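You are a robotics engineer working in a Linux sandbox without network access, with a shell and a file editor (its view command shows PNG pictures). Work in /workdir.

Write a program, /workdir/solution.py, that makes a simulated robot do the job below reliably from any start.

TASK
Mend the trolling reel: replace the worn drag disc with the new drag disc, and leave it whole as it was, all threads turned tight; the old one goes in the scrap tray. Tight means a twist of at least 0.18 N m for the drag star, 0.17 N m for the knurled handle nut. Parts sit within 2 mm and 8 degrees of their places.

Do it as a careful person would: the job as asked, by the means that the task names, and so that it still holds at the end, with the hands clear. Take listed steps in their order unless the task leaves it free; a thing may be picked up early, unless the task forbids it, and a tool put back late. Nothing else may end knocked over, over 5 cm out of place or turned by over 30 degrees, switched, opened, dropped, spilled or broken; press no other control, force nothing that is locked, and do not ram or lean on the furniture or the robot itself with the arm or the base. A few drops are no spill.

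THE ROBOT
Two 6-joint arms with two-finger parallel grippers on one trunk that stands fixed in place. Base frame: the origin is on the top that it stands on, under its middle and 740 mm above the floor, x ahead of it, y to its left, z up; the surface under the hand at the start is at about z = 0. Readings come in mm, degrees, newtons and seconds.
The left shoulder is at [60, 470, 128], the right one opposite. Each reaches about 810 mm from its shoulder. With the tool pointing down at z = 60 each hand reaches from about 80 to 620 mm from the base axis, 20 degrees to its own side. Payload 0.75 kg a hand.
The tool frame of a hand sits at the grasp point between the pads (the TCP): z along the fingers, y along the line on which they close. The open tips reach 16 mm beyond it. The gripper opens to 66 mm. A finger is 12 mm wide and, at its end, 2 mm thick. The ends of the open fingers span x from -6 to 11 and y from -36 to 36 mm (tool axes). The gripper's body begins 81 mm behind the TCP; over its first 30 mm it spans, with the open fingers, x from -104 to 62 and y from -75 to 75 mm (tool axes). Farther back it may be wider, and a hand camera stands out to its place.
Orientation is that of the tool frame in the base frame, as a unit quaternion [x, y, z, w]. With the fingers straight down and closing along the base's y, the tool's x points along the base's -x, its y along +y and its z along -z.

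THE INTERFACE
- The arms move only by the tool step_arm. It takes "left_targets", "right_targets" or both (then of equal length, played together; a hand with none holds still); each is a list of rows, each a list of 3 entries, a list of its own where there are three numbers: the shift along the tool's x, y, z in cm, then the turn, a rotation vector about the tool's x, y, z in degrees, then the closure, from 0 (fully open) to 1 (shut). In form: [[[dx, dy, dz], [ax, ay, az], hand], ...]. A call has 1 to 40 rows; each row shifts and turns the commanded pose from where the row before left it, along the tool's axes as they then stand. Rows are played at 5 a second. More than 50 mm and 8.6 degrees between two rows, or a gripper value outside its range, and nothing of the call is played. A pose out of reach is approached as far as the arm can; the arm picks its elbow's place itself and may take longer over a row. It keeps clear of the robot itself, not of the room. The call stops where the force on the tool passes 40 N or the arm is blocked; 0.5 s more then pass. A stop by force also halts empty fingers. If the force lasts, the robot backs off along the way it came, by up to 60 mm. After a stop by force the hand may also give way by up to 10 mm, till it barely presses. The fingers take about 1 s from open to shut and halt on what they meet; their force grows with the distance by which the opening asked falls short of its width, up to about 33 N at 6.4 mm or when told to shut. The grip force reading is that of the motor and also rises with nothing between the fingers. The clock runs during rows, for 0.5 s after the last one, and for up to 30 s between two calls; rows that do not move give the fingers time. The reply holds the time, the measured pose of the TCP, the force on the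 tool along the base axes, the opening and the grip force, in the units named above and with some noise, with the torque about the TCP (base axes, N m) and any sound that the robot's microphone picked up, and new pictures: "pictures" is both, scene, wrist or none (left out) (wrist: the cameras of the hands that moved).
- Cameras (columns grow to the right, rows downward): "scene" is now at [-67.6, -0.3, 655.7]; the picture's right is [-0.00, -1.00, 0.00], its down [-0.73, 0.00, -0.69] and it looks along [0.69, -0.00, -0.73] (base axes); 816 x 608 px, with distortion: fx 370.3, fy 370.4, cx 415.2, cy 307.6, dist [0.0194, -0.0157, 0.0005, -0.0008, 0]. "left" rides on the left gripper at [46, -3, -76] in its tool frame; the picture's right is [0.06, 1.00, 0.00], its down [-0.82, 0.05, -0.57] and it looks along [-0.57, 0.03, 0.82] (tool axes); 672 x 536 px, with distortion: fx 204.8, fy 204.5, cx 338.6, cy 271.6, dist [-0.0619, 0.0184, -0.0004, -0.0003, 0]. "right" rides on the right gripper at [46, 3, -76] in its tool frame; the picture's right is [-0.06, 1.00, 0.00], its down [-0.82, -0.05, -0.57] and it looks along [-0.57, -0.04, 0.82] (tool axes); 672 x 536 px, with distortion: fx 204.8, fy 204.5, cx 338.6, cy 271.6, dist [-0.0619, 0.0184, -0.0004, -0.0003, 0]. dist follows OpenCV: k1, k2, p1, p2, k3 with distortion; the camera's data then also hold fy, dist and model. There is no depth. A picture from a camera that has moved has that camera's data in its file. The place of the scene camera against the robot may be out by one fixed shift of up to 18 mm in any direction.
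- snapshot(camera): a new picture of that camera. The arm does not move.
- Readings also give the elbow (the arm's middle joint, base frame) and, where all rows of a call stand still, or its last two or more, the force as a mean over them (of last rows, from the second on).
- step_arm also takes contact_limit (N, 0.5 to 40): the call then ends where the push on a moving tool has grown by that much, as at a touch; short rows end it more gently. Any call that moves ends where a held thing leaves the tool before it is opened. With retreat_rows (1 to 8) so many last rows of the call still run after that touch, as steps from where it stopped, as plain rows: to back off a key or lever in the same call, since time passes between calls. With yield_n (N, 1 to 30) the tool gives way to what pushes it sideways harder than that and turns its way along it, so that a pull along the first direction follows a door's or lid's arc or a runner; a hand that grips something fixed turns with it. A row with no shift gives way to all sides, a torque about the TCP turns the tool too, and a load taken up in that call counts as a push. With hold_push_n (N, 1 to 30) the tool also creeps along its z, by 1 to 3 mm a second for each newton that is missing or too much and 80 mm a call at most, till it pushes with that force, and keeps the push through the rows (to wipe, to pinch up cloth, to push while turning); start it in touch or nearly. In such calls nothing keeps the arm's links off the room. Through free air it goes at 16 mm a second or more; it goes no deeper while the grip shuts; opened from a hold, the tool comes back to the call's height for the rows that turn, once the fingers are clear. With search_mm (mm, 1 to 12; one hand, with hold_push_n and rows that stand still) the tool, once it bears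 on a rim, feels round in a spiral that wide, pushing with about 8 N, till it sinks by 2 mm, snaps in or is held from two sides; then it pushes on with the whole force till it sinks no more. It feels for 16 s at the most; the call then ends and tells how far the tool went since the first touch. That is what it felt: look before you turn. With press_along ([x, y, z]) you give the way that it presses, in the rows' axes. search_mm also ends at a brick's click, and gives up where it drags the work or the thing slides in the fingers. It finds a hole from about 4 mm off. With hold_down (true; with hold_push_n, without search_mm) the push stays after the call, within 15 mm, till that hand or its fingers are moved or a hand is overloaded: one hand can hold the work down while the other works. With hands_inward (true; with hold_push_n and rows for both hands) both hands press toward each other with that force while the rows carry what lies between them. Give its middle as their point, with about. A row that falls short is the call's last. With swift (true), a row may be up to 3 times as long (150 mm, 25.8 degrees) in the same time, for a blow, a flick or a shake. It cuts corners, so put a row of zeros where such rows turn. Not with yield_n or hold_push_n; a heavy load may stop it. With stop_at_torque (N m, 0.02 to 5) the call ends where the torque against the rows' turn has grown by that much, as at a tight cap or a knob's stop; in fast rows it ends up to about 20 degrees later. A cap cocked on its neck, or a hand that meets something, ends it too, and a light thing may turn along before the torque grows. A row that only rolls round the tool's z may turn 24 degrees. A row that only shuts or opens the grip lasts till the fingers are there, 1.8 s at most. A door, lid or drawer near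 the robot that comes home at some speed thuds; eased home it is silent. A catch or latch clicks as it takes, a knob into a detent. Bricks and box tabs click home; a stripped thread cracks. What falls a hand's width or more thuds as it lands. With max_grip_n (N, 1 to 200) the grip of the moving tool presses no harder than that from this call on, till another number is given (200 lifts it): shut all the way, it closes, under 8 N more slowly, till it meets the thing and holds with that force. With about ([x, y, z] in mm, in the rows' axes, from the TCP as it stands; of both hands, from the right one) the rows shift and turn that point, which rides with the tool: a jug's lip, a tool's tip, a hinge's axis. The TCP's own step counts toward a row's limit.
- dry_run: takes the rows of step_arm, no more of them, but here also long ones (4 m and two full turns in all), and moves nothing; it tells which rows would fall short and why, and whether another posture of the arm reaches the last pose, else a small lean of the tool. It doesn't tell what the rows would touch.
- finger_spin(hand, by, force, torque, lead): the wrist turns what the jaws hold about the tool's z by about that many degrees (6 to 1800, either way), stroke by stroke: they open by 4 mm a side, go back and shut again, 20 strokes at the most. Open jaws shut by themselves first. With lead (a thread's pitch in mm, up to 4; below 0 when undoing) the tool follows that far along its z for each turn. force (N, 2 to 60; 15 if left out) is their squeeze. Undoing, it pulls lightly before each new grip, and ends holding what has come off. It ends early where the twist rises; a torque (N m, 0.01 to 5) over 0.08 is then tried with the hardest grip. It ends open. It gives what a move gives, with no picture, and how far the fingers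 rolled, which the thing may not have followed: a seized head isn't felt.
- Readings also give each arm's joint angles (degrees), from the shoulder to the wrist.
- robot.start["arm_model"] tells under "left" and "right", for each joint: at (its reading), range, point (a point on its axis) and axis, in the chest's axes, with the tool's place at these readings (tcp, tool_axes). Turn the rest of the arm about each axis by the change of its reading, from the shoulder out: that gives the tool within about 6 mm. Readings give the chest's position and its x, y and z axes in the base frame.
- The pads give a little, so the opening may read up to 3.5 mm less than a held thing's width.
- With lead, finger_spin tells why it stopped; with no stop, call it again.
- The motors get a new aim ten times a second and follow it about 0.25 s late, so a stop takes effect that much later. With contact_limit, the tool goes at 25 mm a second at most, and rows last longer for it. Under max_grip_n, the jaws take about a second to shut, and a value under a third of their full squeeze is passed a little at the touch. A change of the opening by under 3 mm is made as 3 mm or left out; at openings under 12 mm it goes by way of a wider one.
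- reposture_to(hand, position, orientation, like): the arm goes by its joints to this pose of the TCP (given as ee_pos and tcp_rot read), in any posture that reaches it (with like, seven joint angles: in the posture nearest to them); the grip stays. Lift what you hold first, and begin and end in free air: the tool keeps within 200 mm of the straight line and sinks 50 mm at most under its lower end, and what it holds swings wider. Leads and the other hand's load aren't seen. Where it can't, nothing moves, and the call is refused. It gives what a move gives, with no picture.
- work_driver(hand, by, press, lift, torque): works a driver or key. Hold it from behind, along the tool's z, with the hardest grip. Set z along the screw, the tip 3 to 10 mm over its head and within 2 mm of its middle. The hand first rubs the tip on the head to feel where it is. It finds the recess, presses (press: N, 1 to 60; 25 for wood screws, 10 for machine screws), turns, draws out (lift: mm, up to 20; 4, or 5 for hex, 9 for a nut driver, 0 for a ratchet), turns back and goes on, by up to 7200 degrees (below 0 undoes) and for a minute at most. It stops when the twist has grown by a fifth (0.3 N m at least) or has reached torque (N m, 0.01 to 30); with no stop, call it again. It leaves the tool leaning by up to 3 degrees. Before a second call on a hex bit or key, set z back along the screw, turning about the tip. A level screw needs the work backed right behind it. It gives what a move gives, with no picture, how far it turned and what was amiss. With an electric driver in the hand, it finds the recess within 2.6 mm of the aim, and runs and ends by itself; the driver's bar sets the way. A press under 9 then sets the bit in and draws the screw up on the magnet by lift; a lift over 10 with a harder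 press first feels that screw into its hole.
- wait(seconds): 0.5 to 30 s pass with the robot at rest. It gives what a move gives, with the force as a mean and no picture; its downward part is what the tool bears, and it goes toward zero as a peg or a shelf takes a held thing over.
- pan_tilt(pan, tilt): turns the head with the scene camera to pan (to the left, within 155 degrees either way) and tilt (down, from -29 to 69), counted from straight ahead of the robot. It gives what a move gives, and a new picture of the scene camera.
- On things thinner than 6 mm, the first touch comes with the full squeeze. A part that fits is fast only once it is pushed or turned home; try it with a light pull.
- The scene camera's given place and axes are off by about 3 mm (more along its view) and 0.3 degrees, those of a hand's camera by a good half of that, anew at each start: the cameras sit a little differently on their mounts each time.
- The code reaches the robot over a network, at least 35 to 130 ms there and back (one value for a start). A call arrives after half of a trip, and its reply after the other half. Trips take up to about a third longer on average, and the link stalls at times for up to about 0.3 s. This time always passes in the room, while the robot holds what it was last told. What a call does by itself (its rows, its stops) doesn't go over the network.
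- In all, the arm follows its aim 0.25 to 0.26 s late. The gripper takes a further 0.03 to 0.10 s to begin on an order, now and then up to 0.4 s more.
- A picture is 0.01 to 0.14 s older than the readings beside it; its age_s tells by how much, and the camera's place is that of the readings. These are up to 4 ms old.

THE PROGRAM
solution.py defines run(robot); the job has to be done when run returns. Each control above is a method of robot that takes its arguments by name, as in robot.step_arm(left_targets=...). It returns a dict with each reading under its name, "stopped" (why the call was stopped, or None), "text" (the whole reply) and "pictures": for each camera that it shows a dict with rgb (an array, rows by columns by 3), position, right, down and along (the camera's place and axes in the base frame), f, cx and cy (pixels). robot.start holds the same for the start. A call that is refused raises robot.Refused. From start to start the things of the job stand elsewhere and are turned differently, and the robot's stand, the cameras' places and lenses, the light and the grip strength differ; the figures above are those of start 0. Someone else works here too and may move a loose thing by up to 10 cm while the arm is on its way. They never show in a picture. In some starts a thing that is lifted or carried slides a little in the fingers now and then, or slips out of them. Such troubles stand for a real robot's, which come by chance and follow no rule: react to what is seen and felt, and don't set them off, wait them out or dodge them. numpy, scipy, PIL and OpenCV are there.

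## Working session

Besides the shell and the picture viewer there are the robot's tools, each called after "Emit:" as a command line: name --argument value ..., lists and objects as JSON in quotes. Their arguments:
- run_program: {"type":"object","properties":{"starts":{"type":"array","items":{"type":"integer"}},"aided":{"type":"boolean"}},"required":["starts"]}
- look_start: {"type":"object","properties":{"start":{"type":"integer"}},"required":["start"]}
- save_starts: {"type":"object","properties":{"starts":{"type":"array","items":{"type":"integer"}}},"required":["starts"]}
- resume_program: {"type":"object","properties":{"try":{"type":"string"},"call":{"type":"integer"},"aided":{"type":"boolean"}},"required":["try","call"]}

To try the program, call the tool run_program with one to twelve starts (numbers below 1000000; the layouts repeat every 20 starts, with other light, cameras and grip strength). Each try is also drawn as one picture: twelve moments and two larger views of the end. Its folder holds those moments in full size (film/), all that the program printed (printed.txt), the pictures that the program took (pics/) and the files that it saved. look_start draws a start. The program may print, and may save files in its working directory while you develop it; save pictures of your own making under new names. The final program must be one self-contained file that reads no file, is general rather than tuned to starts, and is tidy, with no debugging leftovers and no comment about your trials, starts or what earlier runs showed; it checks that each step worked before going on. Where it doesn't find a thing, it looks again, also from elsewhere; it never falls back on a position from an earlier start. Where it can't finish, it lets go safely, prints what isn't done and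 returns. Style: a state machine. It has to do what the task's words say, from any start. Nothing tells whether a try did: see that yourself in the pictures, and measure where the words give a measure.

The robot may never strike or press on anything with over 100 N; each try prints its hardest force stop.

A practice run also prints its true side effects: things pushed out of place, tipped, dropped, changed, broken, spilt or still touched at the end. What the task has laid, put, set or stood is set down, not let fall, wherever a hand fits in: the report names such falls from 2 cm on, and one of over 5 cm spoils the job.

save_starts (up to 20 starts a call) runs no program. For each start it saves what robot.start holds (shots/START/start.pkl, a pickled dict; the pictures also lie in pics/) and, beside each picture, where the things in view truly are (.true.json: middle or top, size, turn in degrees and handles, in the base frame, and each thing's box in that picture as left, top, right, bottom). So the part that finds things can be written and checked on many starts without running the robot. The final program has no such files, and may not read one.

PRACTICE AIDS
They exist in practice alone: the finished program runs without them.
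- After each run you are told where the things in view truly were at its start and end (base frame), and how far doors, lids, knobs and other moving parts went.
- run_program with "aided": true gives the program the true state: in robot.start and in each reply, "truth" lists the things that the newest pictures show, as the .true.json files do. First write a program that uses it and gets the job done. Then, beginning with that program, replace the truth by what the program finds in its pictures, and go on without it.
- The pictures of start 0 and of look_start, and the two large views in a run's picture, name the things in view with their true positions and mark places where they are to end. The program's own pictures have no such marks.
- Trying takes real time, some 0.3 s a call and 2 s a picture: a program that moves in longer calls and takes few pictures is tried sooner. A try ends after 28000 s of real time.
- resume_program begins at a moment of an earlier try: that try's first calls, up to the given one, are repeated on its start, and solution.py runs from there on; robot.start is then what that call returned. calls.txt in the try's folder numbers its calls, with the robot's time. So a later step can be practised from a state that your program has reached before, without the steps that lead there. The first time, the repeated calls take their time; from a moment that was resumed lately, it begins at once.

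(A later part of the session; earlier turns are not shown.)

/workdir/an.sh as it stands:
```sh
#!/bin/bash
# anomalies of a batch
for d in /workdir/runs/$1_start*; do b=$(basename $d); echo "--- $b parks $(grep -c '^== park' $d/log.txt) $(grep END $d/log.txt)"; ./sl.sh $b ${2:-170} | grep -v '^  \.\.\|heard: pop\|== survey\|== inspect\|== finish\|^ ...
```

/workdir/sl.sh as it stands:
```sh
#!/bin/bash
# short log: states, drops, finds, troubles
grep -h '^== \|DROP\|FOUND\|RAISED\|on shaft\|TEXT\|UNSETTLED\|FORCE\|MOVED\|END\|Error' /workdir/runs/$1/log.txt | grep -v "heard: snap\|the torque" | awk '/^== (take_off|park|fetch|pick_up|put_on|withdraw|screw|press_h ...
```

Emit:
run_program --starts '[366,367,368,369,370,371,372,373,374,375,376,377]'

```text
start 366: the program ran to its end; ended at 1060 s after 745 calls; force stops 0; side effects: none; picture: runs/064_start366/film.png
truly, at the start (base frame, mm): new drag disc middle [270.0, -13.0, 19.0], turned -78.0 degrees; drag spring stack middle [300.0, 150.0, 118.0], turned -90.0 degrees; crank handle middle [300.0, 150.0, 160.0], turned -90.0 degrees; gear cover middle [300.0, 150.0, 99.0], turned -90.0 degrees; drag star middle [300.0, 150.0, 138.0], turned -90.0 degrees; knurled handle nut middle [300.0, 150.0, 160.0], turned -90.0 degrees; scrap tray top [236.0, -127.0, 4.0], turned -106.0 degrees; leaflet middle [609.0, 182.0, 133.0], turned -84.0 degrees; white stand middle [270.0, -13.0, 8.0], turned -78.0 degrees
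truly, at the end (base frame, mm): drag spring stack middle [300.0, 150.0, 118.0], turned -91.0 degrees; crank handle middle [300.0, 150.0, 160.0], turned -91.0 degrees; gear cover middle [300.0, 150.0, 99.0], turned -90.0 degrees; drag star middle [300.0, 150.0, 138.0], turned -19.0 degrees; knurled handle nut middle [300.0, 150.0, 160.0], turned -86.0 degrees; worn drag disc middle [239.0, -127.0, 7.0], turned -111.0 degrees; scrap tray top [236.0, -127.0, 4.0], turned -106.0 degrees; scrap tray middle [236.0, -127.0, 11.0], turned -106.0 degrees; leaflet middle [609.0, 182.0, 133.0], turned -84.0 degrees
The new drag disc is fitted, the threads are tight and the worn disc lies in the scrap tray.

start 367: the program ran to its end; ended at 1158 s after 794 calls; force stops 0; side effects: none; picture: runs/064_start367/film.png
truly, at the start (base frame, mm): new drag disc middle [366.0, 26.0, 19.0], turned -116.0 degrees; drag spring stack middle [300.0, 200.0, 118.0], turned -90.0 degrees; crank handle middle [300.0, 200.0, 160.0], turned -90.0 degrees; gear cover middle [300.0, 200.0, 99.0], turned -90.0 degrees; drag star middle [300.0, 200.0, 138.0], turned -90.0 degrees; knurled handle nut middle [300.0, 200.0, 160.0], turned -90.0 degrees; scrap tray top [417.0, -96.0, 4.0], turned -61.0 degrees; leaflet middle [637.0, 228.0, 133.0], turned -75.0 degrees
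truly, at the end (base frame, mm): drag spring stack middle [300.0, 200.0, 118.0], turned -91.0 degrees; crank handle middle [300.0, 200.0, 160.0], turned -91.0 degrees; gear cover middle [300.0, 200.0, 99.0], turned -90.0 degrees; drag star middle [300.0, 200.0, 138.0], turned 43.0 degrees; knurled handle nut middle [300.0, 200.0, 160.0], turned -28.0 degrees; worn drag disc middle [419.0, -96.0, 7.0], turned -134.0 degrees; scrap tray top [417.0, -96.0, 4.0], turned -61.0 degrees; leaflet middle [637.0, 228.0, 133.0], turned -75.0 degrees
The new drag disc is fitted, the threads are tight and the worn disc lies in the scrap tray.

start 368: the program ran to its end; ended at 1082 s after 739 calls; force stops 0; side effects: none; picture: runs/064_start368/film.png
truly, at the start (base frame, mm): new drag disc middle [228.0, -31.0, 19.0], turned -102.0 degrees; drag spring stack middle [300.0, 150.0, 118.0], turned -90.0 degrees; crank handle middle [300.0, 150.0, 160.0], turned -90.0 degrees; gear cover middle [300.0, 150.0, 99.0], turned -90.0 degrees; drag star middle [300.0, 150.0, 138.0], turned -90.0 degrees; knurled handle nut middle [300.0, 150.0, 160.0], turned -90.0 degrees; scrap tray top [390.0, -96.0, 4.0], turned -71.0 degrees; leaflet middle [579.0, 279.0, 133.0], turned -84.0 degrees; white stand middle [228.0, -31.0, 8.0], turned -102.0 degrees
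truly, at the end (base frame, mm): drag spring stack middle [300.0, 150.0, 118.0], turned -90.0 degrees; crank handle middle [300.0, 150.0, 160.0], turned -90.0 degrees; gear cover middle [300.0, 150.0, 99.0], turned -90.0 degrees; drag star middle [300.0, 150.0, 138.0], turned -17.0 degrees; knurled handle nut middle [300.0, 150.0, 160.0], turned -37.0 degrees; worn drag disc middle [392.0, -95.0, 7.0], turned -71.0 degrees; scrap tray top [390.0, -96.0, 4.0], turned -71.0 degrees; leaflet middle [579.0, 279.0, 133.0], turned -84.0 degrees; scrap tray middle [390.0, -96.0, 11.0], turned -71.0 degrees
The new drag disc is fitted, the threads are tight and the worn disc lies in the scrap tray.

start 369: the program ran to its end; ended at 1091 s after 769 calls; force stops 0; side effects: none; picture: runs/064_start369/film.png
truly, at the start (base frame, mm): new drag disc middle [264.0, -45.0, 19.0], turned -76.0 degrees; drag spring stack middle [300.0, 150.0, 118.0], turned -90.0 degrees; crank handle middle [300.0, 150.0, 160.0], turned -90.0 degrees; gear cover middle [300.0, 150.0, 99.0], turned -90.0 degrees; drag star middle [300.0, 150.0, 138.0], turned -90.0 degrees; knurled handle nut middle [300.0, 150.0, 160.0], turned -90.0 degrees; scrap tray top [294.0, -149.0, 4.0], turned -90.0 degrees
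truly, at the end (base frame, mm): drag spring stack middle [300.0, 150.0, 118.0], turned -90.0 degrees; crank handle middle [300.0, 150.0, 160.0], turned -90.0 degrees; gear cover middle [300.0, 150.0, 99.0], turned -90.0 degrees; drag star middle [300.0, 150.0, 138.0], turned -16.0 degrees; knurled handle nut middle [300.0, 150.0, 160.0], turned -108.0 degrees; worn drag disc middle [297.0, -147.0, 7.0], turned -91.0 degrees; scrap tray top [295.0, -149.0, 4.0], turned -90.0 degrees; scrap tray middle [295.0, -149.0, 11.0], turned -90.0 degrees
The new drag disc is fitted, the threads are tight and the worn disc lies in the scrap tray.

start 370: the program ran to its end; ended at 1014 s after 740 calls; force stops 0; side effects: none; picture: runs/064_start370/film.png
truly, at the start (base frame, mm): new drag disc middle [325.0, -32.0, 19.0], turned -87.0 degrees; drag spring stack middle [300.0, 150.0, 118.0], turned -90.0 degrees; crank handle middle [300.0, 150.0, 160.0], turned -90.0 degrees; gear cover middle [300.0, 150.0, 99.0], turned -90.0 degrees; drag star middle [300.0, 150.0, 138.0], turned -90.0 degrees; knurled handle nut middle [300.0, 150.0, 160.0], turned -90.0 degrees; scrap tray top [305.0, -153.0, 4.0], turned -109.0 degrees; leaflet middle [657.0, 202.0, 133.0], turned -74.0 degrees
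truly, at the end (base frame, mm): drag spring stack middle [300.0, 150.0, 118.0], turned -91.0 degrees; crank handle middle [300.0, 150.0, 160.0], turned -90.0 degrees; gear cover middle [300.0, 150.0, 99.0], turned -90.0 degrees; drag star middle [300.0, 150.0, 138.0], turned -30.0 degrees; knurled handle nut middle [300.0, 150.0, 160.0], turned -33.0 degrees; worn drag disc middle [307.0, -153.0, 7.0], turned -111.0 degrees; scrap tray top [305.0, -153.0, 4.0], turned -109.0 degrees; scrap tray middle [305.0, -153.0, 11.0], turned -109.0 degrees
The new drag disc is fitted, the threads are tight and the worn disc lies in the scrap tray.

start 371: the program ran to its end; ended at 1111 s after 763 calls; force stops 0; side effects: none; picture: runs/064_start371/film.png
truly, at the start (base frame, mm): new drag disc middle [187.0, -70.0, 19.0], turned -57.0 degrees; drag spring stack middle [250.0, 100.0, 118.0], turned -90.0 degrees; crank handle middle [250.0, 100.0, 160.0], turned -90.0 degrees; gear cover middle [250.0, 100.0, 99.0], turned -90.0 degrees; drag star middle [250.0, 100.0, 138.0], turned -90.0 degrees; knurled handle nut middle [250.0, 100.0, 160.0], turned -90.0 degrees; scrap tray top [334.0, -64.0, 4.0], turned -72.0 degrees; leaflet middle [562.0, 67.0, 133.0], turned -102.0 degrees; scrap tray middle [334.0, -64.0, 11.0], turned -72.0 degrees; white stand middle [187.0, -70.0, 8.0], turned -57.0 degrees
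truly, at the end (base frame, mm): drag spring stack middle [250.0, 100.0, 118.0], turned -90.0 degrees; crank handle middle [250.0, 100.0, 160.0], turned -90.0 degrees; gear cover middle [250.0, 100.0, 99.0], turned -90.0 degrees; drag star middle [250.0, 100.0, 138.0], turned -25.0 degrees; knurled handle nut middle [250.0, 100.0, 160.0], turned -68.0 degrees; worn drag disc middle [337.0, -65.0, 7.0], turned -111.0 degrees; scrap tray top [334.0, -63.0, 4.0], turned -72.0 degrees; reel grease tub middle [670.0, -420.0, 23.0], turned -90.0 degrees
The new drag disc is fitted, the threads are tight and the worn disc lies in the scrap tray.

start 372: the program ran to its end; ended at 1099 s after 718 calls; force stops 0; side effects: none; picture: runs/064_start372/film.png
truly, at the start (base frame, mm): new drag disc middle [229.0, -9.0, 19.0], turned -113.0 degrees; drag spring stack middle [300.0, 150.0, 118.0], turned -90.0 degrees; crank handle middle [300.0, 150.0, 160.0], turned -90.0 degrees; gear cover middle [300.0, 150.0, 99.0], turned -90.0 degrees; drag star middle [300.0, 150.0, 138.0], turned -90.0 degrees; knurled handle nut middle [300.0, 150.0, 160.0], turned -90.0 degrees; scrap tray top [383.0, -155.0, 4.0], turned -74.0 degrees; white stand middle [229.0, -9.0, 8.0], turned -113.0 degrees; leaflet middle [640.0, 124.0, 133.0], turned -100.0 degrees
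truly, at the end (base frame, mm): drag spring stack middle [300.0, 150.0, 118.0], turned -91.0 degrees; crank handle middle [300.0, 150.0, 160.0], turned -90.0 degrees; gear cover middle [300.0, 150.0, 99.0], turned -91.0 degrees; drag star middle [300.0, 150.0, 138.0], turned -15.0 degrees; knurled handle nut middle [300.0, 150.0, 160.0], turned -48.0 degrees; worn drag disc middle [384.0, -154.0, 7.0], turned -70.0 degrees; scrap tray top [383.0, -155.0, 4.0], turned -74.0 degrees; scrap tray middle [383.0, -155.0, 11.0], turned -74.0 degrees
The new drag disc is fitted, the threads are tight and the worn disc lies in the scrap tray.

start 373: the program ran to its end; ended at 1032 s after 726 calls; force stops 0; side effects: none; picture: runs/064_start373/film.png
truly, at the start (base frame, mm): new drag disc middle [312.0, -38.0, 19.0], turned -116.0 degrees; drag spring stack middle [300.0, 150.0, 118.0], turned -90.0 degrees; crank handle middle [300.0, 150.0, 160.0], turned -90.0 degrees; gear cover middle [300.0, 150.0, 99.0], turned -90.0 degrees; drag star middle [300.0, 150.0, 138.0], turned -90.0 degrees; knurled handle nut middle [300.0, 150.0, 160.0], turned -90.0 degrees; scrap tray top [354.0, -161.0, 4.0], turned -114.0 degrees; white stand middle [312.0, -38.0, 8.0], turned -116.0 degrees; leaflet middle [622.0, 260.0, 133.0], turned -108.0 degrees; scrap tray middle [354.0, -161.0, 11.0], turned -114.0 degrees
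truly, at the end (base frame, mm): drag spring stack middle [300.0, 150.0, 118.0], turned -90.0 degrees; crank handle middle [300.0, 150.0, 160.0], turned -91.0 degrees; gear cover middle [300.0, 150.0, 99.0], turned -31.0 degrees; drag star middle [300.0, 150.0, 138.0], turned -17.0 degrees; knurled handle nut middle [300.0, 150.0, 160.0], turned -33.0 degrees; worn drag disc middle [356.0, -159.0, 7.0], turned -71.0 degrees; scrap tray top [354.0, -161.0, 4.0], turned -114.0 degrees; leaflet middle [622.0, 260.0, 133.0], turned -108.0 degrees; scrap tray middle [354.0, -161.0, 11.0], turned -114.0 degrees
The new drag disc is fitted, the threads are tight and the worn disc lies in the scrap tray.

start 374: the program ran to its end; ended at 1072 s after 751 calls; force stops 0; side effects: none; picture: runs/064_start374/film.png
truly, at the start (base frame, mm): new drag disc middle [254.0, -93.0, 19.0], turned -99.0 degrees; drag spring stack middle [300.0, 100.0, 118.0], turned -90.0 degrees; crank handle middle [300.0, 100.0, 160.0], turned -90.0 degrees; gear cover middle [300.0, 100.0, 99.0], turned -90.0 degrees; drag star middle [300.0, 100.0, 138.0], turned -90.0 degrees; knurled handle nut middle [300.0, 100.0, 160.0], turned -90.0 degrees; scrap tray top [392.0, -78.0, 4.0], turned -82.0 degrees; leaflet middle [618.0, 112.0, 133.0], turned -89.0 degrees; scrap tray middle [392.0, -78.0, 11.0], turned -82.0 degrees; white stand middle [254.0, -93.0, 8.0], turned -99.0 degrees
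truly, at the end (base frame, mm): drag spring stack middle [300.0, 100.0, 118.0], turned -90.0 degrees; crank handle middle [300.0, 100.0, 160.0], turned -90.0 degrees; gear cover middle [300.0, 100.0, 99.0], turned -91.0 degrees; drag star middle [300.0, 100.0, 138.0], turned -20.0 degrees; knurled handle nut middle [300.0, 100.0, 160.0], turned -36.0 degrees; worn drag disc middle [393.0, -76.0, 7.0], turned -130.0 degrees; scrap tray top [392.0, -78.0, 4.0], turned -82.0 degrees
The new drag disc is fitted, the threads are tight and the worn disc lies in the scrap tray.

start 375: the program ran to its end; ended at 1737 s after 1067 calls; force stops 0; side effects: none; picture: runs/064_start375/film.png
truly, at the start (base frame, mm): new drag disc middle [277.0, 30.0, 19.0], turned -72.0 degrees; drag spring stack middle [300.0, 150.0, 118.0], turned -90.0 degrees; crank handle middle [300.0, 150.0, 160.0], turned -90.0 degrees; gear cover middle [300.0, 150.0, 99.0], turned -90.0 degrees; drag star middle [300.0, 150.0, 138.0], turned -90.0 degrees; knurled handle nut middle [300.0, 150.0, 160.0], turned -90.0 degrees; scrap tray top [406.0, -125.0, 4.0], turned -115.0 degrees; leaflet middle [586.0, 225.0, 133.0], turned -73.0 degrees; white stand middle [277.0, 30.0, 8.0], turned -72.0 degrees
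truly, at the end (base frame, mm): drag spring stack middle [300.0, 150.0, 118.0], turned -90.0 degrees; crank handle middle [300.0, 150.0, 160.0], turned -90.0 degrees; gear cover middle [300.0, 150.0, 99.0], turned -91.0 degrees; drag star middle [300.0, 150.0, 138.0], turned -19.0 degrees; knurled handle nut middle [300.0, 150.0, 160.0], turned -38.0 degrees; worn drag disc middle [407.0, -127.0, 7.0], turned -14.0 degrees; scrap tray top [406.0, -125.0, 4.0], turned -115.0 degrees; leaflet middle [586.0, 225.0, 133.0], turned -73.0 degrees; scrap tray middle [406.0, -125.0, 11.0], turned -115.0 degrees
The new drag disc is fitted, the threads are tight and the worn disc lies in the scrap tray.

start 376: the program ran to its end; ended at 1265 s after 877 calls; force stops 0; side effects: none; picture: runs/064_start376/film.png
truly, at the start (base frame, mm): new drag disc middle [335.0, -20.0, 19.0], turned -120.0 degrees; drag spring stack middle [250.0, 150.0, 118.0], turned -90.0 degrees; crank handle middle [250.0, 150.0, 160.0], turned -90.0 degrees; gear cover middle [250.0, 150.0, 99.0], turned -90.0 degrees; drag star middle [250.0, 150.0, 138.0], turned -90.0 degrees; knurled handle nut middle [250.0, 150.0, 160.0], turned -90.0 degrees; scrap tray top [331.0, -164.0, 4.0], turned -94.0 degrees; leaflet middle [558.0, 119.0, 133.0], turned -85.0 degrees; scrap tray middle [331.0, -164.0, 11.0], turned -94.0 degrees
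truly, at the end (base frame, mm): drag spring stack middle [250.0, 150.0, 118.0], turned -90.0 degrees; crank handle middle [250.0, 150.0, 160.0], turned -89.0 degrees; gear cover middle [250.0, 150.0, 99.0], turned -96.0 degrees; drag star middle [250.0, 150.0, 138.0], turned -24.0 degrees; knurled handle nut middle [250.0, 150.0, 160.0], turned -157.0 degrees; worn drag disc middle [334.0, -164.0, 7.0], turned -21.0 degrees; scrap tray top [331.0, -164.0, 4.0], turned -94.0 degrees; scrap tray middle [331.0, -164.0, 11.0], turned -94.0 degrees; reel grease tub middle [670.0, -370.0, 23.0], turned -90.0 degrees
The new drag disc is fitted, the threads are tight and the worn disc lies in the scrap tray.

start 377: the program ran to its end; ended at 1079 s after 746 calls; force stops 0; side effects: none; picture: runs/064_start377/film.png
truly, at the start (base frame, mm): new drag disc middle [231.0, -84.0, 19.0], turned -57.0 degrees; drag spring stack middle [250.0, 100.0, 118.0], turned -90.0 degrees; crank handle middle [250.0, 100.0, 160.0], turned -90.0 degrees; gear cover middle [250.0, 100.0, 99.0], turned -90.0 degrees; drag star middle [250.0, 100.0, 138.0], turned -90.0 degrees; knurled handle nut middle [250.0, 100.0, 160.0], turned -90.0 degrees; scrap tray top [348.0, -133.0, 4.0], turned -76.0 degrees; leaflet middle [588.0, 163.0, 133.0], turned -91.0 degrees; white stand middle [231.0, -84.0, 8.0], turned -57.0 degrees
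truly, at the end (base frame, mm): drag spring stack middle [250.0, 100.0, 118.0], turned -71.0 degrees; crank handle middle [250.0, 100.0, 160.0], turned -90.0 degrees; gear cover middle [250.0, 100.0, 99.0], turned -90.0 degrees; drag star middle [250.0, 100.0, 138.0], turned -30.0 degrees; knurled handle nut middle [250.0, 100.0, 160.0], turned 96.0 degrees; worn drag disc middle [348.0, -134.0, 7.0], turned -56.0 degrees; scrap tray top [348.0, -133.0, 4.0], turned -76.0 degrees; scrap tray middle [348.0, -133.0, 11.0], turned -76.0 degrees; reel grease tub middle [670.0, -420.0, 23.0], turned -90.0 degrees
The new drag disc is fitted, the threads are tight and the worn disc lies in the scrap tray.
```

```bash
cd /workdir; ./an.sh 064 170 16
```

```text
--- 064_start366 parks 8 END call 745 t 1060.0
    UNSETTLED [-0.2 -1.6 -2.4] p [284.6 151.5 176.6] lean [0.2 0.2] yaw -0.3 w 35.8 f [ 1.7 -1.8 -3.2] tw -0.09
    UNSETTLED [ 0.9 -0.7  1.8] p [310.1 299.8  18.8] lean [-0.2 -0.2] yaw -0.2 w 32.8 f [-0.4 -0.7  4.4] tw -0.15
--- 064_start367 parks 7 END call 794 t 1158.0
    TEXT 204 ['stopped in row 5 (left hand): the held thing left the tool; the commanded pose is now the measured one']
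  RAISED Trouble('the spacer sleeve has slipped') p [294.9 208.9 169.5] lean [0.6 0.3] yaw 0.1 w 5.3 f [ 3.8 -3.2  2.9] tw 0.03 STOP
== search spacer sleeve [left] call 206 t 316
    on shaft #24 [290.4 209.  122. ] | 
    TEXT 563 ['stopped in row 4 (left hand): the held thing left the tool; the commanded pose is now the measured one']
  RAISED Trouble('the drag star has slipped') p [324.2 536.4  53.6] lean [-0.4  0.2] yaw 111.6 w 0.0 f [ 2.8 -0.6  1.2] tw -0.02 STOP
== search drag star [left] call 564 t 795
    on shaft #82 None 0.70 | 0.84 
  FOUND 0.00 [326.  534.8   0. ] tilt 0 yaw 52 
    UNSETTLED [ 1.6  0.2 -1.8] p [292.3 206.7 178.1] lean [-0.2  0.7] yaw -90.5 w 17.9 f [ 0.9 -0.5 -3.8] tw -0.08
--- 064_start368 parks 7 END call 739 t 1081.9
    TEXT 283 ['stopped in row 6 (left hand): the held thing left the tool; the commanded pose is now the measured one']
  RAISED Trouble('the pressure plate has slipped') p [287.3 139.7 153.8] lean [0.5 0.4] yaw -0.2 w 9.9 f [ 5.4 -5.8  6.1] tw 0.04 STOP
== search pressure plate [left] call 285 t 422
    on shaft #36 [284.4 140.  102. ] | 
    UNSETTLED [-1.2  1.1 -1.7] p [286.2 141.1 121.3] lean [0.3 0.2] yaw 0.3 w 32.7 f [ 0.5  1.5 -1.2] tw 0.14
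--- 064_start369 parks 8 END call 769 t 1090.8
    UNSETTLED [-0.7  1.1 -2.3] p [291.7 146.1 134.2] lean [0.4 0.3] yaw 0.1 w 38.7 f [0.3 1.5 2.3] tw 0.10
    UNSETTLED [1.9 1.7 0.1] p [317.   -0.1  20.9] lean [ 0.4 -0.1] yaw -0.2 w 51.9 f [ 4.6  6.8 -3.4] tw -0.05
    UNSETTLED [ 0.5  1.1 -1.6] p [258.4 -49.6  34.9] lean [ 0.5 -0. ] yaw 0.0 w 52.8 f [ 3.9 -7.5  0. ] tw -0.07
    UNSETTLED [ 0.4 -0.5  2.1] p [428.5 321.2  23.1] lean [-0.4 -0.4] yaw -0.1 w 32.8 f [-2.4  1.3  1.7] tw 0.09
    UNSETTLED [ 0.8 -0.6  2.1] p [289.4 147.3 179. ] lean [-0.1  0. ] yaw 105.1 w 39.6 f [ 6.  -7.7  3.1] tw 0.17
--- 064_start370 parks 7 END call 740 t 1014.0
    UNSETTLED [ 0.3 -0.9  2.7] p [310.6 -26.3  35.2] lean [-0.5 -0.2] yaw 0.2 w 52.7 f [-1.1  3.7 -4.1] tw 0.03
    UNSETTLED [-0.5 -0.4  2.1] p [375.9 439.9  25.6] lean [-1.   0.7] yaw 105.1 w 40.0 f [-3.4  0.4  0.3] tw -0.06
--- 064_start371 parks 8 END call 763 t 1110.7
    UNSETTLED [ 0.5 -1.1  2.8] p [234.3 -60.   23.3] lean [-0.3 -0.1] yaw 0.2 w 52.9 f [-3.6  9.7 -2.4] tw -0.08
    UNSETTLED [ 1.  -1.3  1.9] p [202.5 226.4  23.9] lean [-0.9 -0.6] yaw -0.3 w 65.8 f [-2.3  0.7  2.7] tw -0.07
--- 064_start372 parks 7 END call 718 t 1099.3
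    UNSETTLED [0.4 0.2 2.1] p [442.1 299.4  22.6] lean [-0.6 -0.5] yaw -0.3 w 38.8 f [-6.3  3.4  1.2] tw 0.17
    UNSETTLED [ 0.9 -0.1  2. ] p [380.2 429.8  25.5] lean [-0.7  0.4] yaw 106.5 w 39.8 f [-6.3  2.1  1.7] tw 0.05
--- 064_start373 parks 7 END call 726 t 1031.5
  RAISED Trouble('the gear cover is not where it was') p [238.1 292.8  46.1] lean [-0.1 -0.2] yaw -0.5 w 65.8 f [-0.1 -2.8  4.1] tw -0.05
== search gear cover [left] call 421 t 598
    on shaft #64 None | 
  FOUND 0.00 [239.1 367.5   0. ] tilt 0 yaw -0 
    UNSETTLED [ 0.7 -0.3  2. ] p [308.8 309.2  19. ] lean [-0.4 -0.2] yaw -0.1 w 32.8 f [ 1.2 -2.1  4.3] tw -0.04
--- 064_start374 parks 7 END call 751 t 1071.8
    UNSETTLED [1.  1.  1.8] p [236.2 -24.5  22.6] lean [-0.  -0.1] yaw -19.9 w 52.0 f [-0.7 -1.8 -4.3] tw 0.02
--- 064_start375 parks 14 END call 1067 t 1737.1
    UNSETTLED [2.2 1.2 0.8] p [296.6 135.2 116.8] lean [ 0.2 -0.1] yaw 0.2 w 65.9 f [ 2.5 -1.5 -3.6] tw -0.09
    TEXT 313 ['stopped in row 6 (left hand): the held thing left the tool; the commanded pose is now the measured one']
  RAISED Trouble('the worn disc has slipped') p [296.2 134.1 169.4] lean [-0.1 -0.3] yaw -0.2 w 5.4 f [-2.7  3.8 -0.5] tw -0.02 STOP
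== search worn disc [left] call 315 t 459
    on shaft #40 [291.4 134.   96. ] | 
    UNSETTLED [1.6 0.8 1.9] p [245.3 -56.8  18.7] lean [ 0.1 -0.2] yaw -50.2 w 51.8 f [-0.2 -1.1  2. ] tw 0.13
    UNSETTLED [ 0.9 -0.1  1.8] p [381.6 524.5  18.6] lean [-0.3  0.2] yaw 103.6 w 65.9 f [-0.5  0.7  4.1] tw -0.08
    TEXT 584 ['stopped in row 7 (left hand): the held thing left the tool; the commanded pose is now the measured one']
  RAISED Trouble('the drag star has slipped') p [348.4 382.   64.3] lean [-0.   0.1] yaw 104.1 w 0.0 f [ 2.8 -0.6 -0.5] tw 0.08 STOP
== search drag star [left] call 585 t 824
    on shaft #83 None 0.76 | 0.66 
  FOUND 0.00 [421.3 350.2  22.9] tilt 74 yaw 115 
  RAISED Trouble('no hand gets at the drag star') p [402.  383.1 223. ] lean [0.4 0.1] yaw -55.5 w 65.9 f [-4.2 -0.2 -1.6] tw -0.11
== search drag star [left] call 630 t 976
    on shaft #105 None | 
  FOUND 0.00 [358.2 425.9  20.6] tilt 41 yaw 26 
--- 064_start376 parks 10 END call 877 t 1264.8
    TEXT 99 ['heard: thud', 'stopped in row 5 (left hand): the held thing left the tool; the commanded pose is now the measured one']
  RAISED Trouble('the handle nut has slipped') p [278.6 232.8 200.9] lean [0.  0.1] yaw 98.4 w 0.0 f [ 3.3 -3.6  2.1] tw -0.04 STOP
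== search handle nut [left] call 100 t 163
    on shaft #8 None 0.83 0.63 0.44 0.35 | 0.82 0.78 0.49 0.27 
  FOUND 0.00 [403.7 336.    0. ] tilt 0 yaw 1 
  RAISED Trouble('the handle nut is not where it was') p [396.8 337.8  62.3] lean [ -0.1 -27.1] yaw -20.5 w 39.1 f [1.4 0.6 4.7] tw 0.06
== search handle nut [left] call 128 t 240
    on shaft #21 None 0.82 | 0.80 
  FOUND 0.00 [402.2 336.6   0. ] tilt 0 yaw -0 
    UNSETTLED [-0.3 -2.2 -0.1] p [253.  -35.5  20.7] lean [-0.6  0.3] yaw 0.1 w 52.0 f [ 2.3  4.9 -4. ] tw -0.03
    UNSETTLED [ 0.2 -1.9 -1.2] p [253.4 -35.2  15.6] lean [-0.4  0. ] yaw 0.1 w 51.8 f [ 5.  12.4  3.1] tw -0.14
    UNSETTLED [-0.2 -0.5  2.2] p [308.7 359.7  18.7] lean [-0.1 -0.5] yaw 0.2 w 38.4 f [2.2 0.6 3.2] tw 0.11
  RAISED Trouble('the handle nut is not where it was') p [377.  407.5  83.3] lean [-0.2 -1.2] yaw -105.0 w 39.8 f [0.7 0.6 2.4] tw -0.16
== search handle nut [left] call 715 t 1018
    on shaft #110 None 0.83 | 0.80 
  FOUND 0.00 [377.6 413.8  16. ] tilt 180 yaw -179 
--- 064_start377 parks 8 END call 746 t 1079.0
    UNSETTLED [ 0.4 -1.4  1.8] p [241.6  90.7 175.1] lean [0.2 0.4] yaw -223.2 w 39.9 f [ 0.3 -2.3 -4. ] tw -0.10
    UNSETTLED [ 0.1 -2.7  4. ] p [227.5 -94.6  40.5] lean [-0.6  0.4] yaw 60.2 w 52.8 f [ 1.9 -9.  -1.7] tw 0.10
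    UNSETTLED [-0.9  2.4 -2.4] p [226.4 -89.5  30.1] lean [ 0.3 -0.5] yaw 60.1 w 52.8 f [-4.2 11.3 -0.7] tw -0.06
    TEXT 623 ['stopped in row 7 (left hand): the held thing left the tool; the commanded pose is now the measured one']
  RAISED Trouble('the handle nut has slipped') p [320. 261.  98.] lean [-0.2 -0.2] yaw 95.7 w 0.0 f [-1.2  0.5  0. ] tw 0.05 STOP
== search handle nut [left] call 624 t 882
    on shaft #93 None 0.77 | 0.84 
  FOUND 0.00 [292.2 226.2  12.3] tilt 90 yaw 168 
```

```bash
cd /workdir; ./sl.sh 064_start375 210 | sed -n '9,70p'; echo; ./sl.sh 064_start377 200 | tail -12;  ./sl.sh 064_start376 200 | tail -8
```

```text
== search worn disc [left] call 315 t 459
    on shaft #40 [291.4 134.   96. ] | 
  .. take_off:worn hand_over:worn fetch:worn pick_up:worn
    UNSETTLED [1.6 0.8 1.9] p [245.3 -56.8  18.7] lean [ 0.1 -0.2] yaw -50.2 w 51.8 f [-0.2 -1.1  2. ] tw 0.13
  .. scrap:worn fetch:new pick_up:new put_on:new withdraw:new fetch:pressure pick_up:pressure put_on:pressure withdraw:pressure fetch:gear pick_up:gear put_on:gear press_home:gear withdraw:gear fetch:spring pic
    UNSETTLED [ 0.9 -0.1  1.8] p [381.6 524.5  18.6] lean [-0.3  0.2] yaw 103.6 w 65.9 f [-0.5  0.7  4.1] tw -0.08
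  .. put_on:drag
    TEXT 584 ['stopped in row 7 (left hand): the held thing left the tool; the commanded pose is now the measured one']
  RAISED Trouble('the drag star has slipped') p [348.4 382.   64.3] lean [-0.   0.1] yaw 104.1 w 0.0 f [ 2.8 -0.6 -0.5] tw 0.08 STOP
  .. recover:drag
== search drag star [left] call 585 t 824
    on shaft #83 None 0.76 | 0.66 
  FOUND 0.00 [421.3 350.2  22.9] tilt 74 yaw 115 
  .. fetch:drag
  RAISED Trouble('no hand gets at the drag star') p [402.  383.1 223. ] lean [0.4 0.1] yaw -55.5 w 65.9 f [-4.2 -0.2 -1.6] tw -0.11
  .. recover:drag
== search drag star [left] call 630 t 976
    on shaft #105 None | 
  FOUND 0.00 [358.2 425.9  20.6] tilt 41 yaw 26 
  .. fetch:drag pick_up:drag park:drag fetch:drag pick_up:drag put_on:drag screw:drag withdraw:drag fetch:crank pick_up:crank
    TEXT 778 ['stopped in row 4 (left hand): the held thing left the tool; the commanded pose is now the measured one']
  RAISED Trouble('the crank has slipped') p [344.7 391.2  53. ] lean [0.3 0.1] yaw -94.7 w 0.0 f [ 3.2  0.5 -1.5] tw 0.08 STOP
  .. recover:crank
== search crank [left] call 779 t 1259
    on shaft #139 None 0.74 | 0.80 
  FOUND 0.00 [361.8 395.3   9.4] tilt 92 yaw 73 
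  .. fetch:crank pick_up:crank
  RAISED Trouble('the fingers do not close on the crank') p [373.5 339.4  20.2] lean [  0.3 -15.7] yaw -16.8 w 32.0 f [-2.1  1.   0.7] tw 0.10
  .. recover:crank
== search crank [left] call 803 t 1304
    on shaft #144 None | 
  FOUND 0.00 [299.8 384.8   9.4] tilt 92 yaw 73 
  .. fetch:crank pick_up:crank park:crank
    TEXT 832 ["left hand out of reach, approached as far as the arm can: row 2 (row 2: the arm can't take that pose from this posture; short by 13.0 mm and 4.0 degrees)"]
  RAISED Trouble("a pose is out of the left arm's reach") p [329.9 370.3  58.5] lean [ -1.7 -39.4] yaw -16.3 w 16.3 f [0.5 0.2 4.2] tw -0.09
  .. recover:crank park:crank
    TEXT 836 ["left hand out of reach, approached as far as the arm can: row 2 (row 2: the arm can't take that pose from this posture; short by 21.0 mm and 3.0 degrees)"]
  RAISED Trouble("a pose is out of the left arm's reach") p [332.5 384.3  59.4] lean [ -0.1 -40.7] yaw -16.5 w 16.3 f [0.6 1.3 1.2] tw -0.08
  .. recover:crank park:crank
  RAISED Trouble("a pose is out of the left arm's reach") p [340.3 364.3  85.2] lean [ -2.2 -44.5] yaw -17.4 w 16.3 f [-1.1 -0.7 -2.9] tw 0.05
  .. recover:crank park:crank
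  RAISED Trouble("a pose is out of the left arm's reach") p [336.7 371.4  19.1] lean [ -5.  -42.5] yaw -19.4 w 32.6 f [ 5.1  0.1 -0.5] tw 0.11
  .. recover:crank
== search crank [left] call 847 t 1371
    on shaft #154 None 0.80 | 0.51 
  FOUND 0.00 [337.  428.3   9.4] tilt 92 yaw 58 
  .. fetch:crank pick_up:crank
    UNSETTLED [0.7 2.2 0.3] p [383.6 463.1  21.9] lean [-1.4 -0.6] yaw 147.2 w 32.0 f [ 2.5  0.2 -2. ] tw -0.01
  .. park:crank
== search crank [left] call 891 t 1452
    on shaft #165 None 0.35 | 0.00 
  FOUND 0.00 [362.4 553.9   9.4] tilt 92 yaw 42 
  .. fetch:crank pick_up:crank park:crank
== search crank [left] call 934 t 1522
    on shaft #176 None 0.38 | 0.00 
  FOUND 0.00 [339.9 486.4   0. ] tilt 0 yaw 42 
  .. fetch:crank pick_up:crank put_on:crank
    UNSETTLED [-2.  -0.5  0.5] p [289.7 136.4 182.2] lean [-0.4  0.8] yaw 90.1 w 17.9 f [-4.7  3.  -1.3] tw -0.12
  .. withdraw:crank fetch:handle pick_up:handle put_on:handle screw:handle withdraw:handle
== inspect handle nut [left] call 1065 t 1730
== finish worn disc [left] call 1067 t 1737
END call 1067 t 1737.1

    UNSETTLED [-0.9  2.4 -2.4] p [226.4 -89.5  30.1] lean [ 0.3 -0.5] yaw 60.1 w 52.8 f [-4.2 11.3 -0.7] tw -0.06
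  .. put_on:new withdraw:new fetch:pressure pick_up:pressure put_on:pressure withdraw:pressure fetch:gear pick_up:gear put_on:gear press_home:gear withdraw:gear fetch:spring pick_up:spring put_on:spri
    TEXT 623 ['stopped in row 7 (left hand): the held thing left the tool; the commanded pose is now the measured one']
  RAISED Trouble('the handle nut has slipped') p [320. 261.  98.] lean [-0.2 -0.2] yaw 95.7 w 0.0 f [-1.2  0.5  0. ] tw 0.05 STOP
  .. recover:handle
== search handle nut [left] call 624 t 882
    on shaft #93 None 0.77 | 0.84 
  FOUND 0.00 [292.2 226.2  12.3] tilt 90 yaw 168 
  .. fetch:handle pick_up:handle park:handle fetch:handle pick_up:handle put_on:handle screw:handle withdraw:handle
== inspect handle nut [left] call 744 t 1071
== finish worn disc [left] call 746 t 1079
END call 746 t 1079.0
  .. fetch:handle pick_up:handle park:handle
== search handle nut [left] call 750 t 1068
    on shaft #117 None 0.78 | 0.77 
  FOUND 0.00 [386.1 454.2  12.3] tilt 90 yaw -45 
  .. fetch:handle pick_up:handle park:handle fetch:handle pick_up:handle put_on:handle screw:handle withdraw:handle
== inspect handle nut [left] call 875 t 1257
== finish worn disc [left] call 877 t 1265
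END call 877 t 1264.8
```

View /workdir/runs/064_start375/film.png

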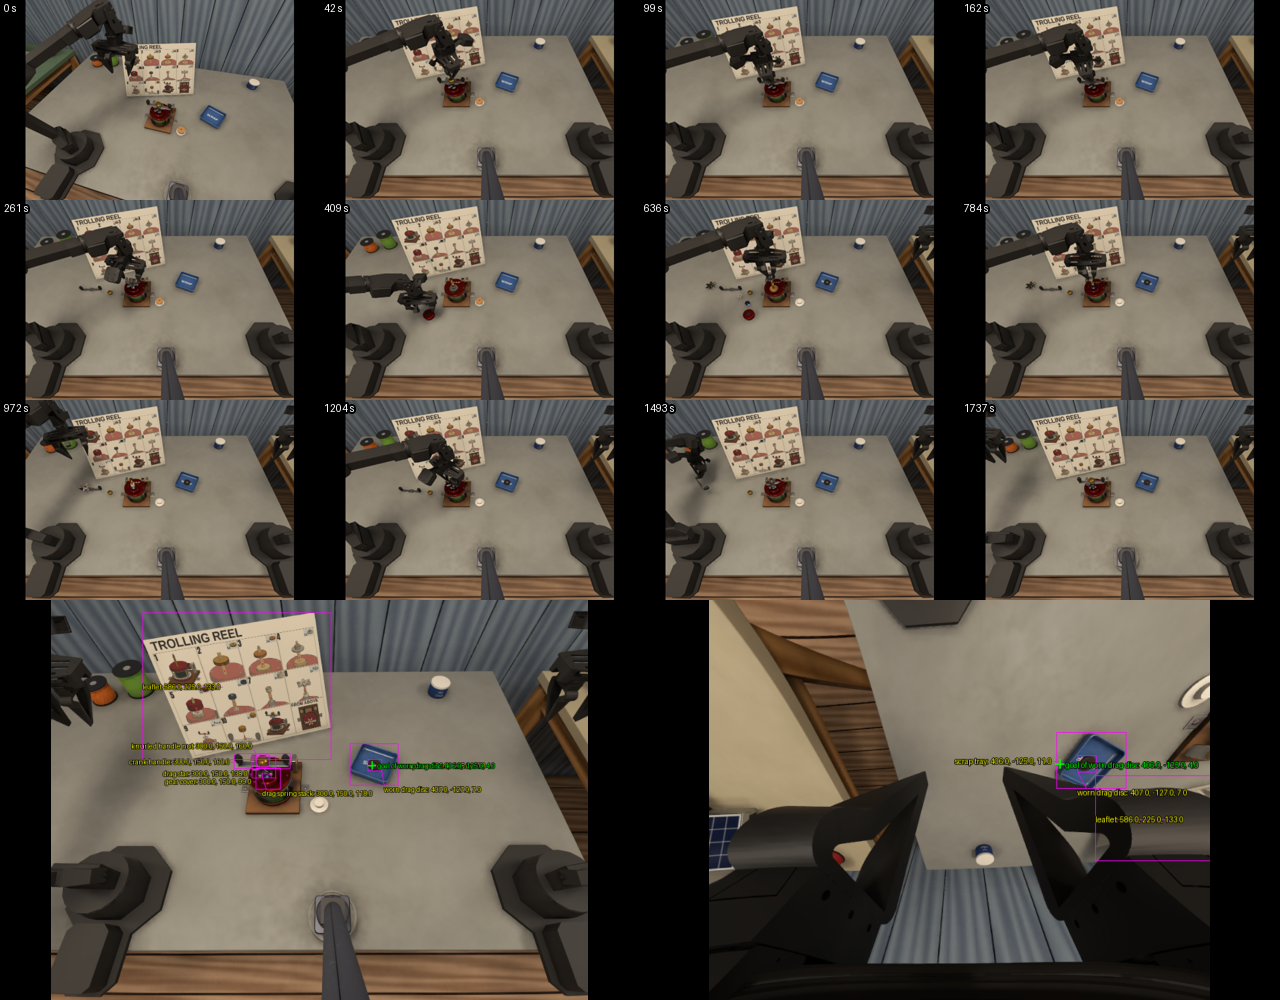

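```bash
cd /workdir; awk '/^== park crank/{f=1} f{print} /call 847/{exit}' runs/064_start375/log.txt | awk '/call 8[23][0-9]/{g=1} g' | cut -c1-260 | head -40; sed -n '828,848p' runs/064_start375/calls.txt | cut -c1-220
```

```text
== park crank [left] call 829 t 1343
  place [354. 420.   0.] [-17.   -0.6 -44. ]
    locate #151 crank r 12 at [339.5 426.   61.8] off [-0.4  0.1 -0.3] rot [ -33.6   45.3 -100.9] 0.73 | 0.57 
    hold [26.9 51.6  6.7] [-71.6  71.1 -69.8]
    TEXT 832 ["left hand out of reach, approached as far as the arm can: row 2 (row 2: the arm can't take that pose from this posture; short by 13.0 mm and 4.0 degrees)"]
  RAISED Trouble("a pose is out of the left arm's reach") p [329.9 370.3  58.5] lean [ -1.7 -39.4] yaw -16.3 w 16.3 f [0.5 0.2 4.2] tw -0.09
== recover crank [left] call 832 t 1348
== park crank [left] call 833 t 1350
  place [354. 432.   0.] [-16.2  -0.8 -44. ]
    locate #152 crank r 12 at [341.8 435.   61.5] off [ 0.3 -0.2 -0.2] rot [ -33.1   44.8 -101.6] 0.76 | 0.56 
    hold [26.8 51.6  7.1] [-71.2  70.9 -69.6]
    TEXT 836 ["left hand out of reach, approached as far as the arm can: row 2 (row 2: the arm can't take that pose from this posture; short by 21.0 mm and 3.0 degrees)"]
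  RAISED Trouble("a pose is out of the left arm's reach") p [332.5 384.3  59.4] lean [ -0.1 -40.7] yaw -16.5 w 16.3 f [0.6 1.3 1.2] tw -0.08
== recover crank [left] call 836 t 1354
== park crank [left] call 837 t 1355
  place [354. 420.   0.] [-16.4  -0.6 -44. ]
    locate #153 crank r 12 at [342.8 416.9  59.7] off [-0.  -0.   0.1] rot [ -34.3   44.1 -103. ] 0.75 | 0.59 
    hold [26.7 51.5  7.1] [-71.6  71.2 -69.3]
  RAISED Trouble("a pose is out of the left arm's reach") p [340.3 364.3  85.2] lean [ -2.2 -44.5] yaw -17.4 w 16.3 f [-1.1 -0.7 -2.9] tw 0.05
== recover crank [left] call 839 t 1357
== park crank [left] call 840 t 1359
  place [366. 456.   0.] [-17.5  -0.6 -44. ]
    locate #154 crank r 12 at [343.2 475.1  50.9] off [-0.3  0.2 -0. ] rot [-35.2  48.7 -98.6] 0.80 | 0.51 
    hold [27.  51.6  6.8] [-71.2  70.5 -70.4]
  bear above -13.0 err [ -8.2 -17.5 -13. ] p [345.7 388.6  18.1] lean [ -5.  -42.2] yaw -18.9 w 16.3 f [-2.9 -1.5 13.1] tw 0.07
  RAISED Trouble("a pose is out of the left arm's reach") p [336.7 371.4  19.1] lean [ -5.  -42.5] yaw -19.4 w 32.6 f [ 5.1  0.1 -0.5] tw 0.11
== recover crank [left] call 847 t 1371
828 1343.3 s step_arm
829 1343.4 s snapshot
830 1346.9 s step_arm
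831 1347.0 s snapshot
832 1348.2 s step_arm
833 1349.7 s step_arm
834 1352.2 s step_arm
835 1352.3 s snapshot
836 1353.7 s step_arm
837 1355.1 s step_arm
838 1357.4 s step_arm
839 1357.5 s snapshot
840 1359.1 s step_arm
841 1362.4 s step_arm
842 1362.5 s snapshot
843 1364.2 s step_arm
844 1366.5 s step_arm
845 1368.5 s step_arm
846 1369.5 s step_arm
847 1370.7 s step_arm
848 1374.1 s step_arm
```

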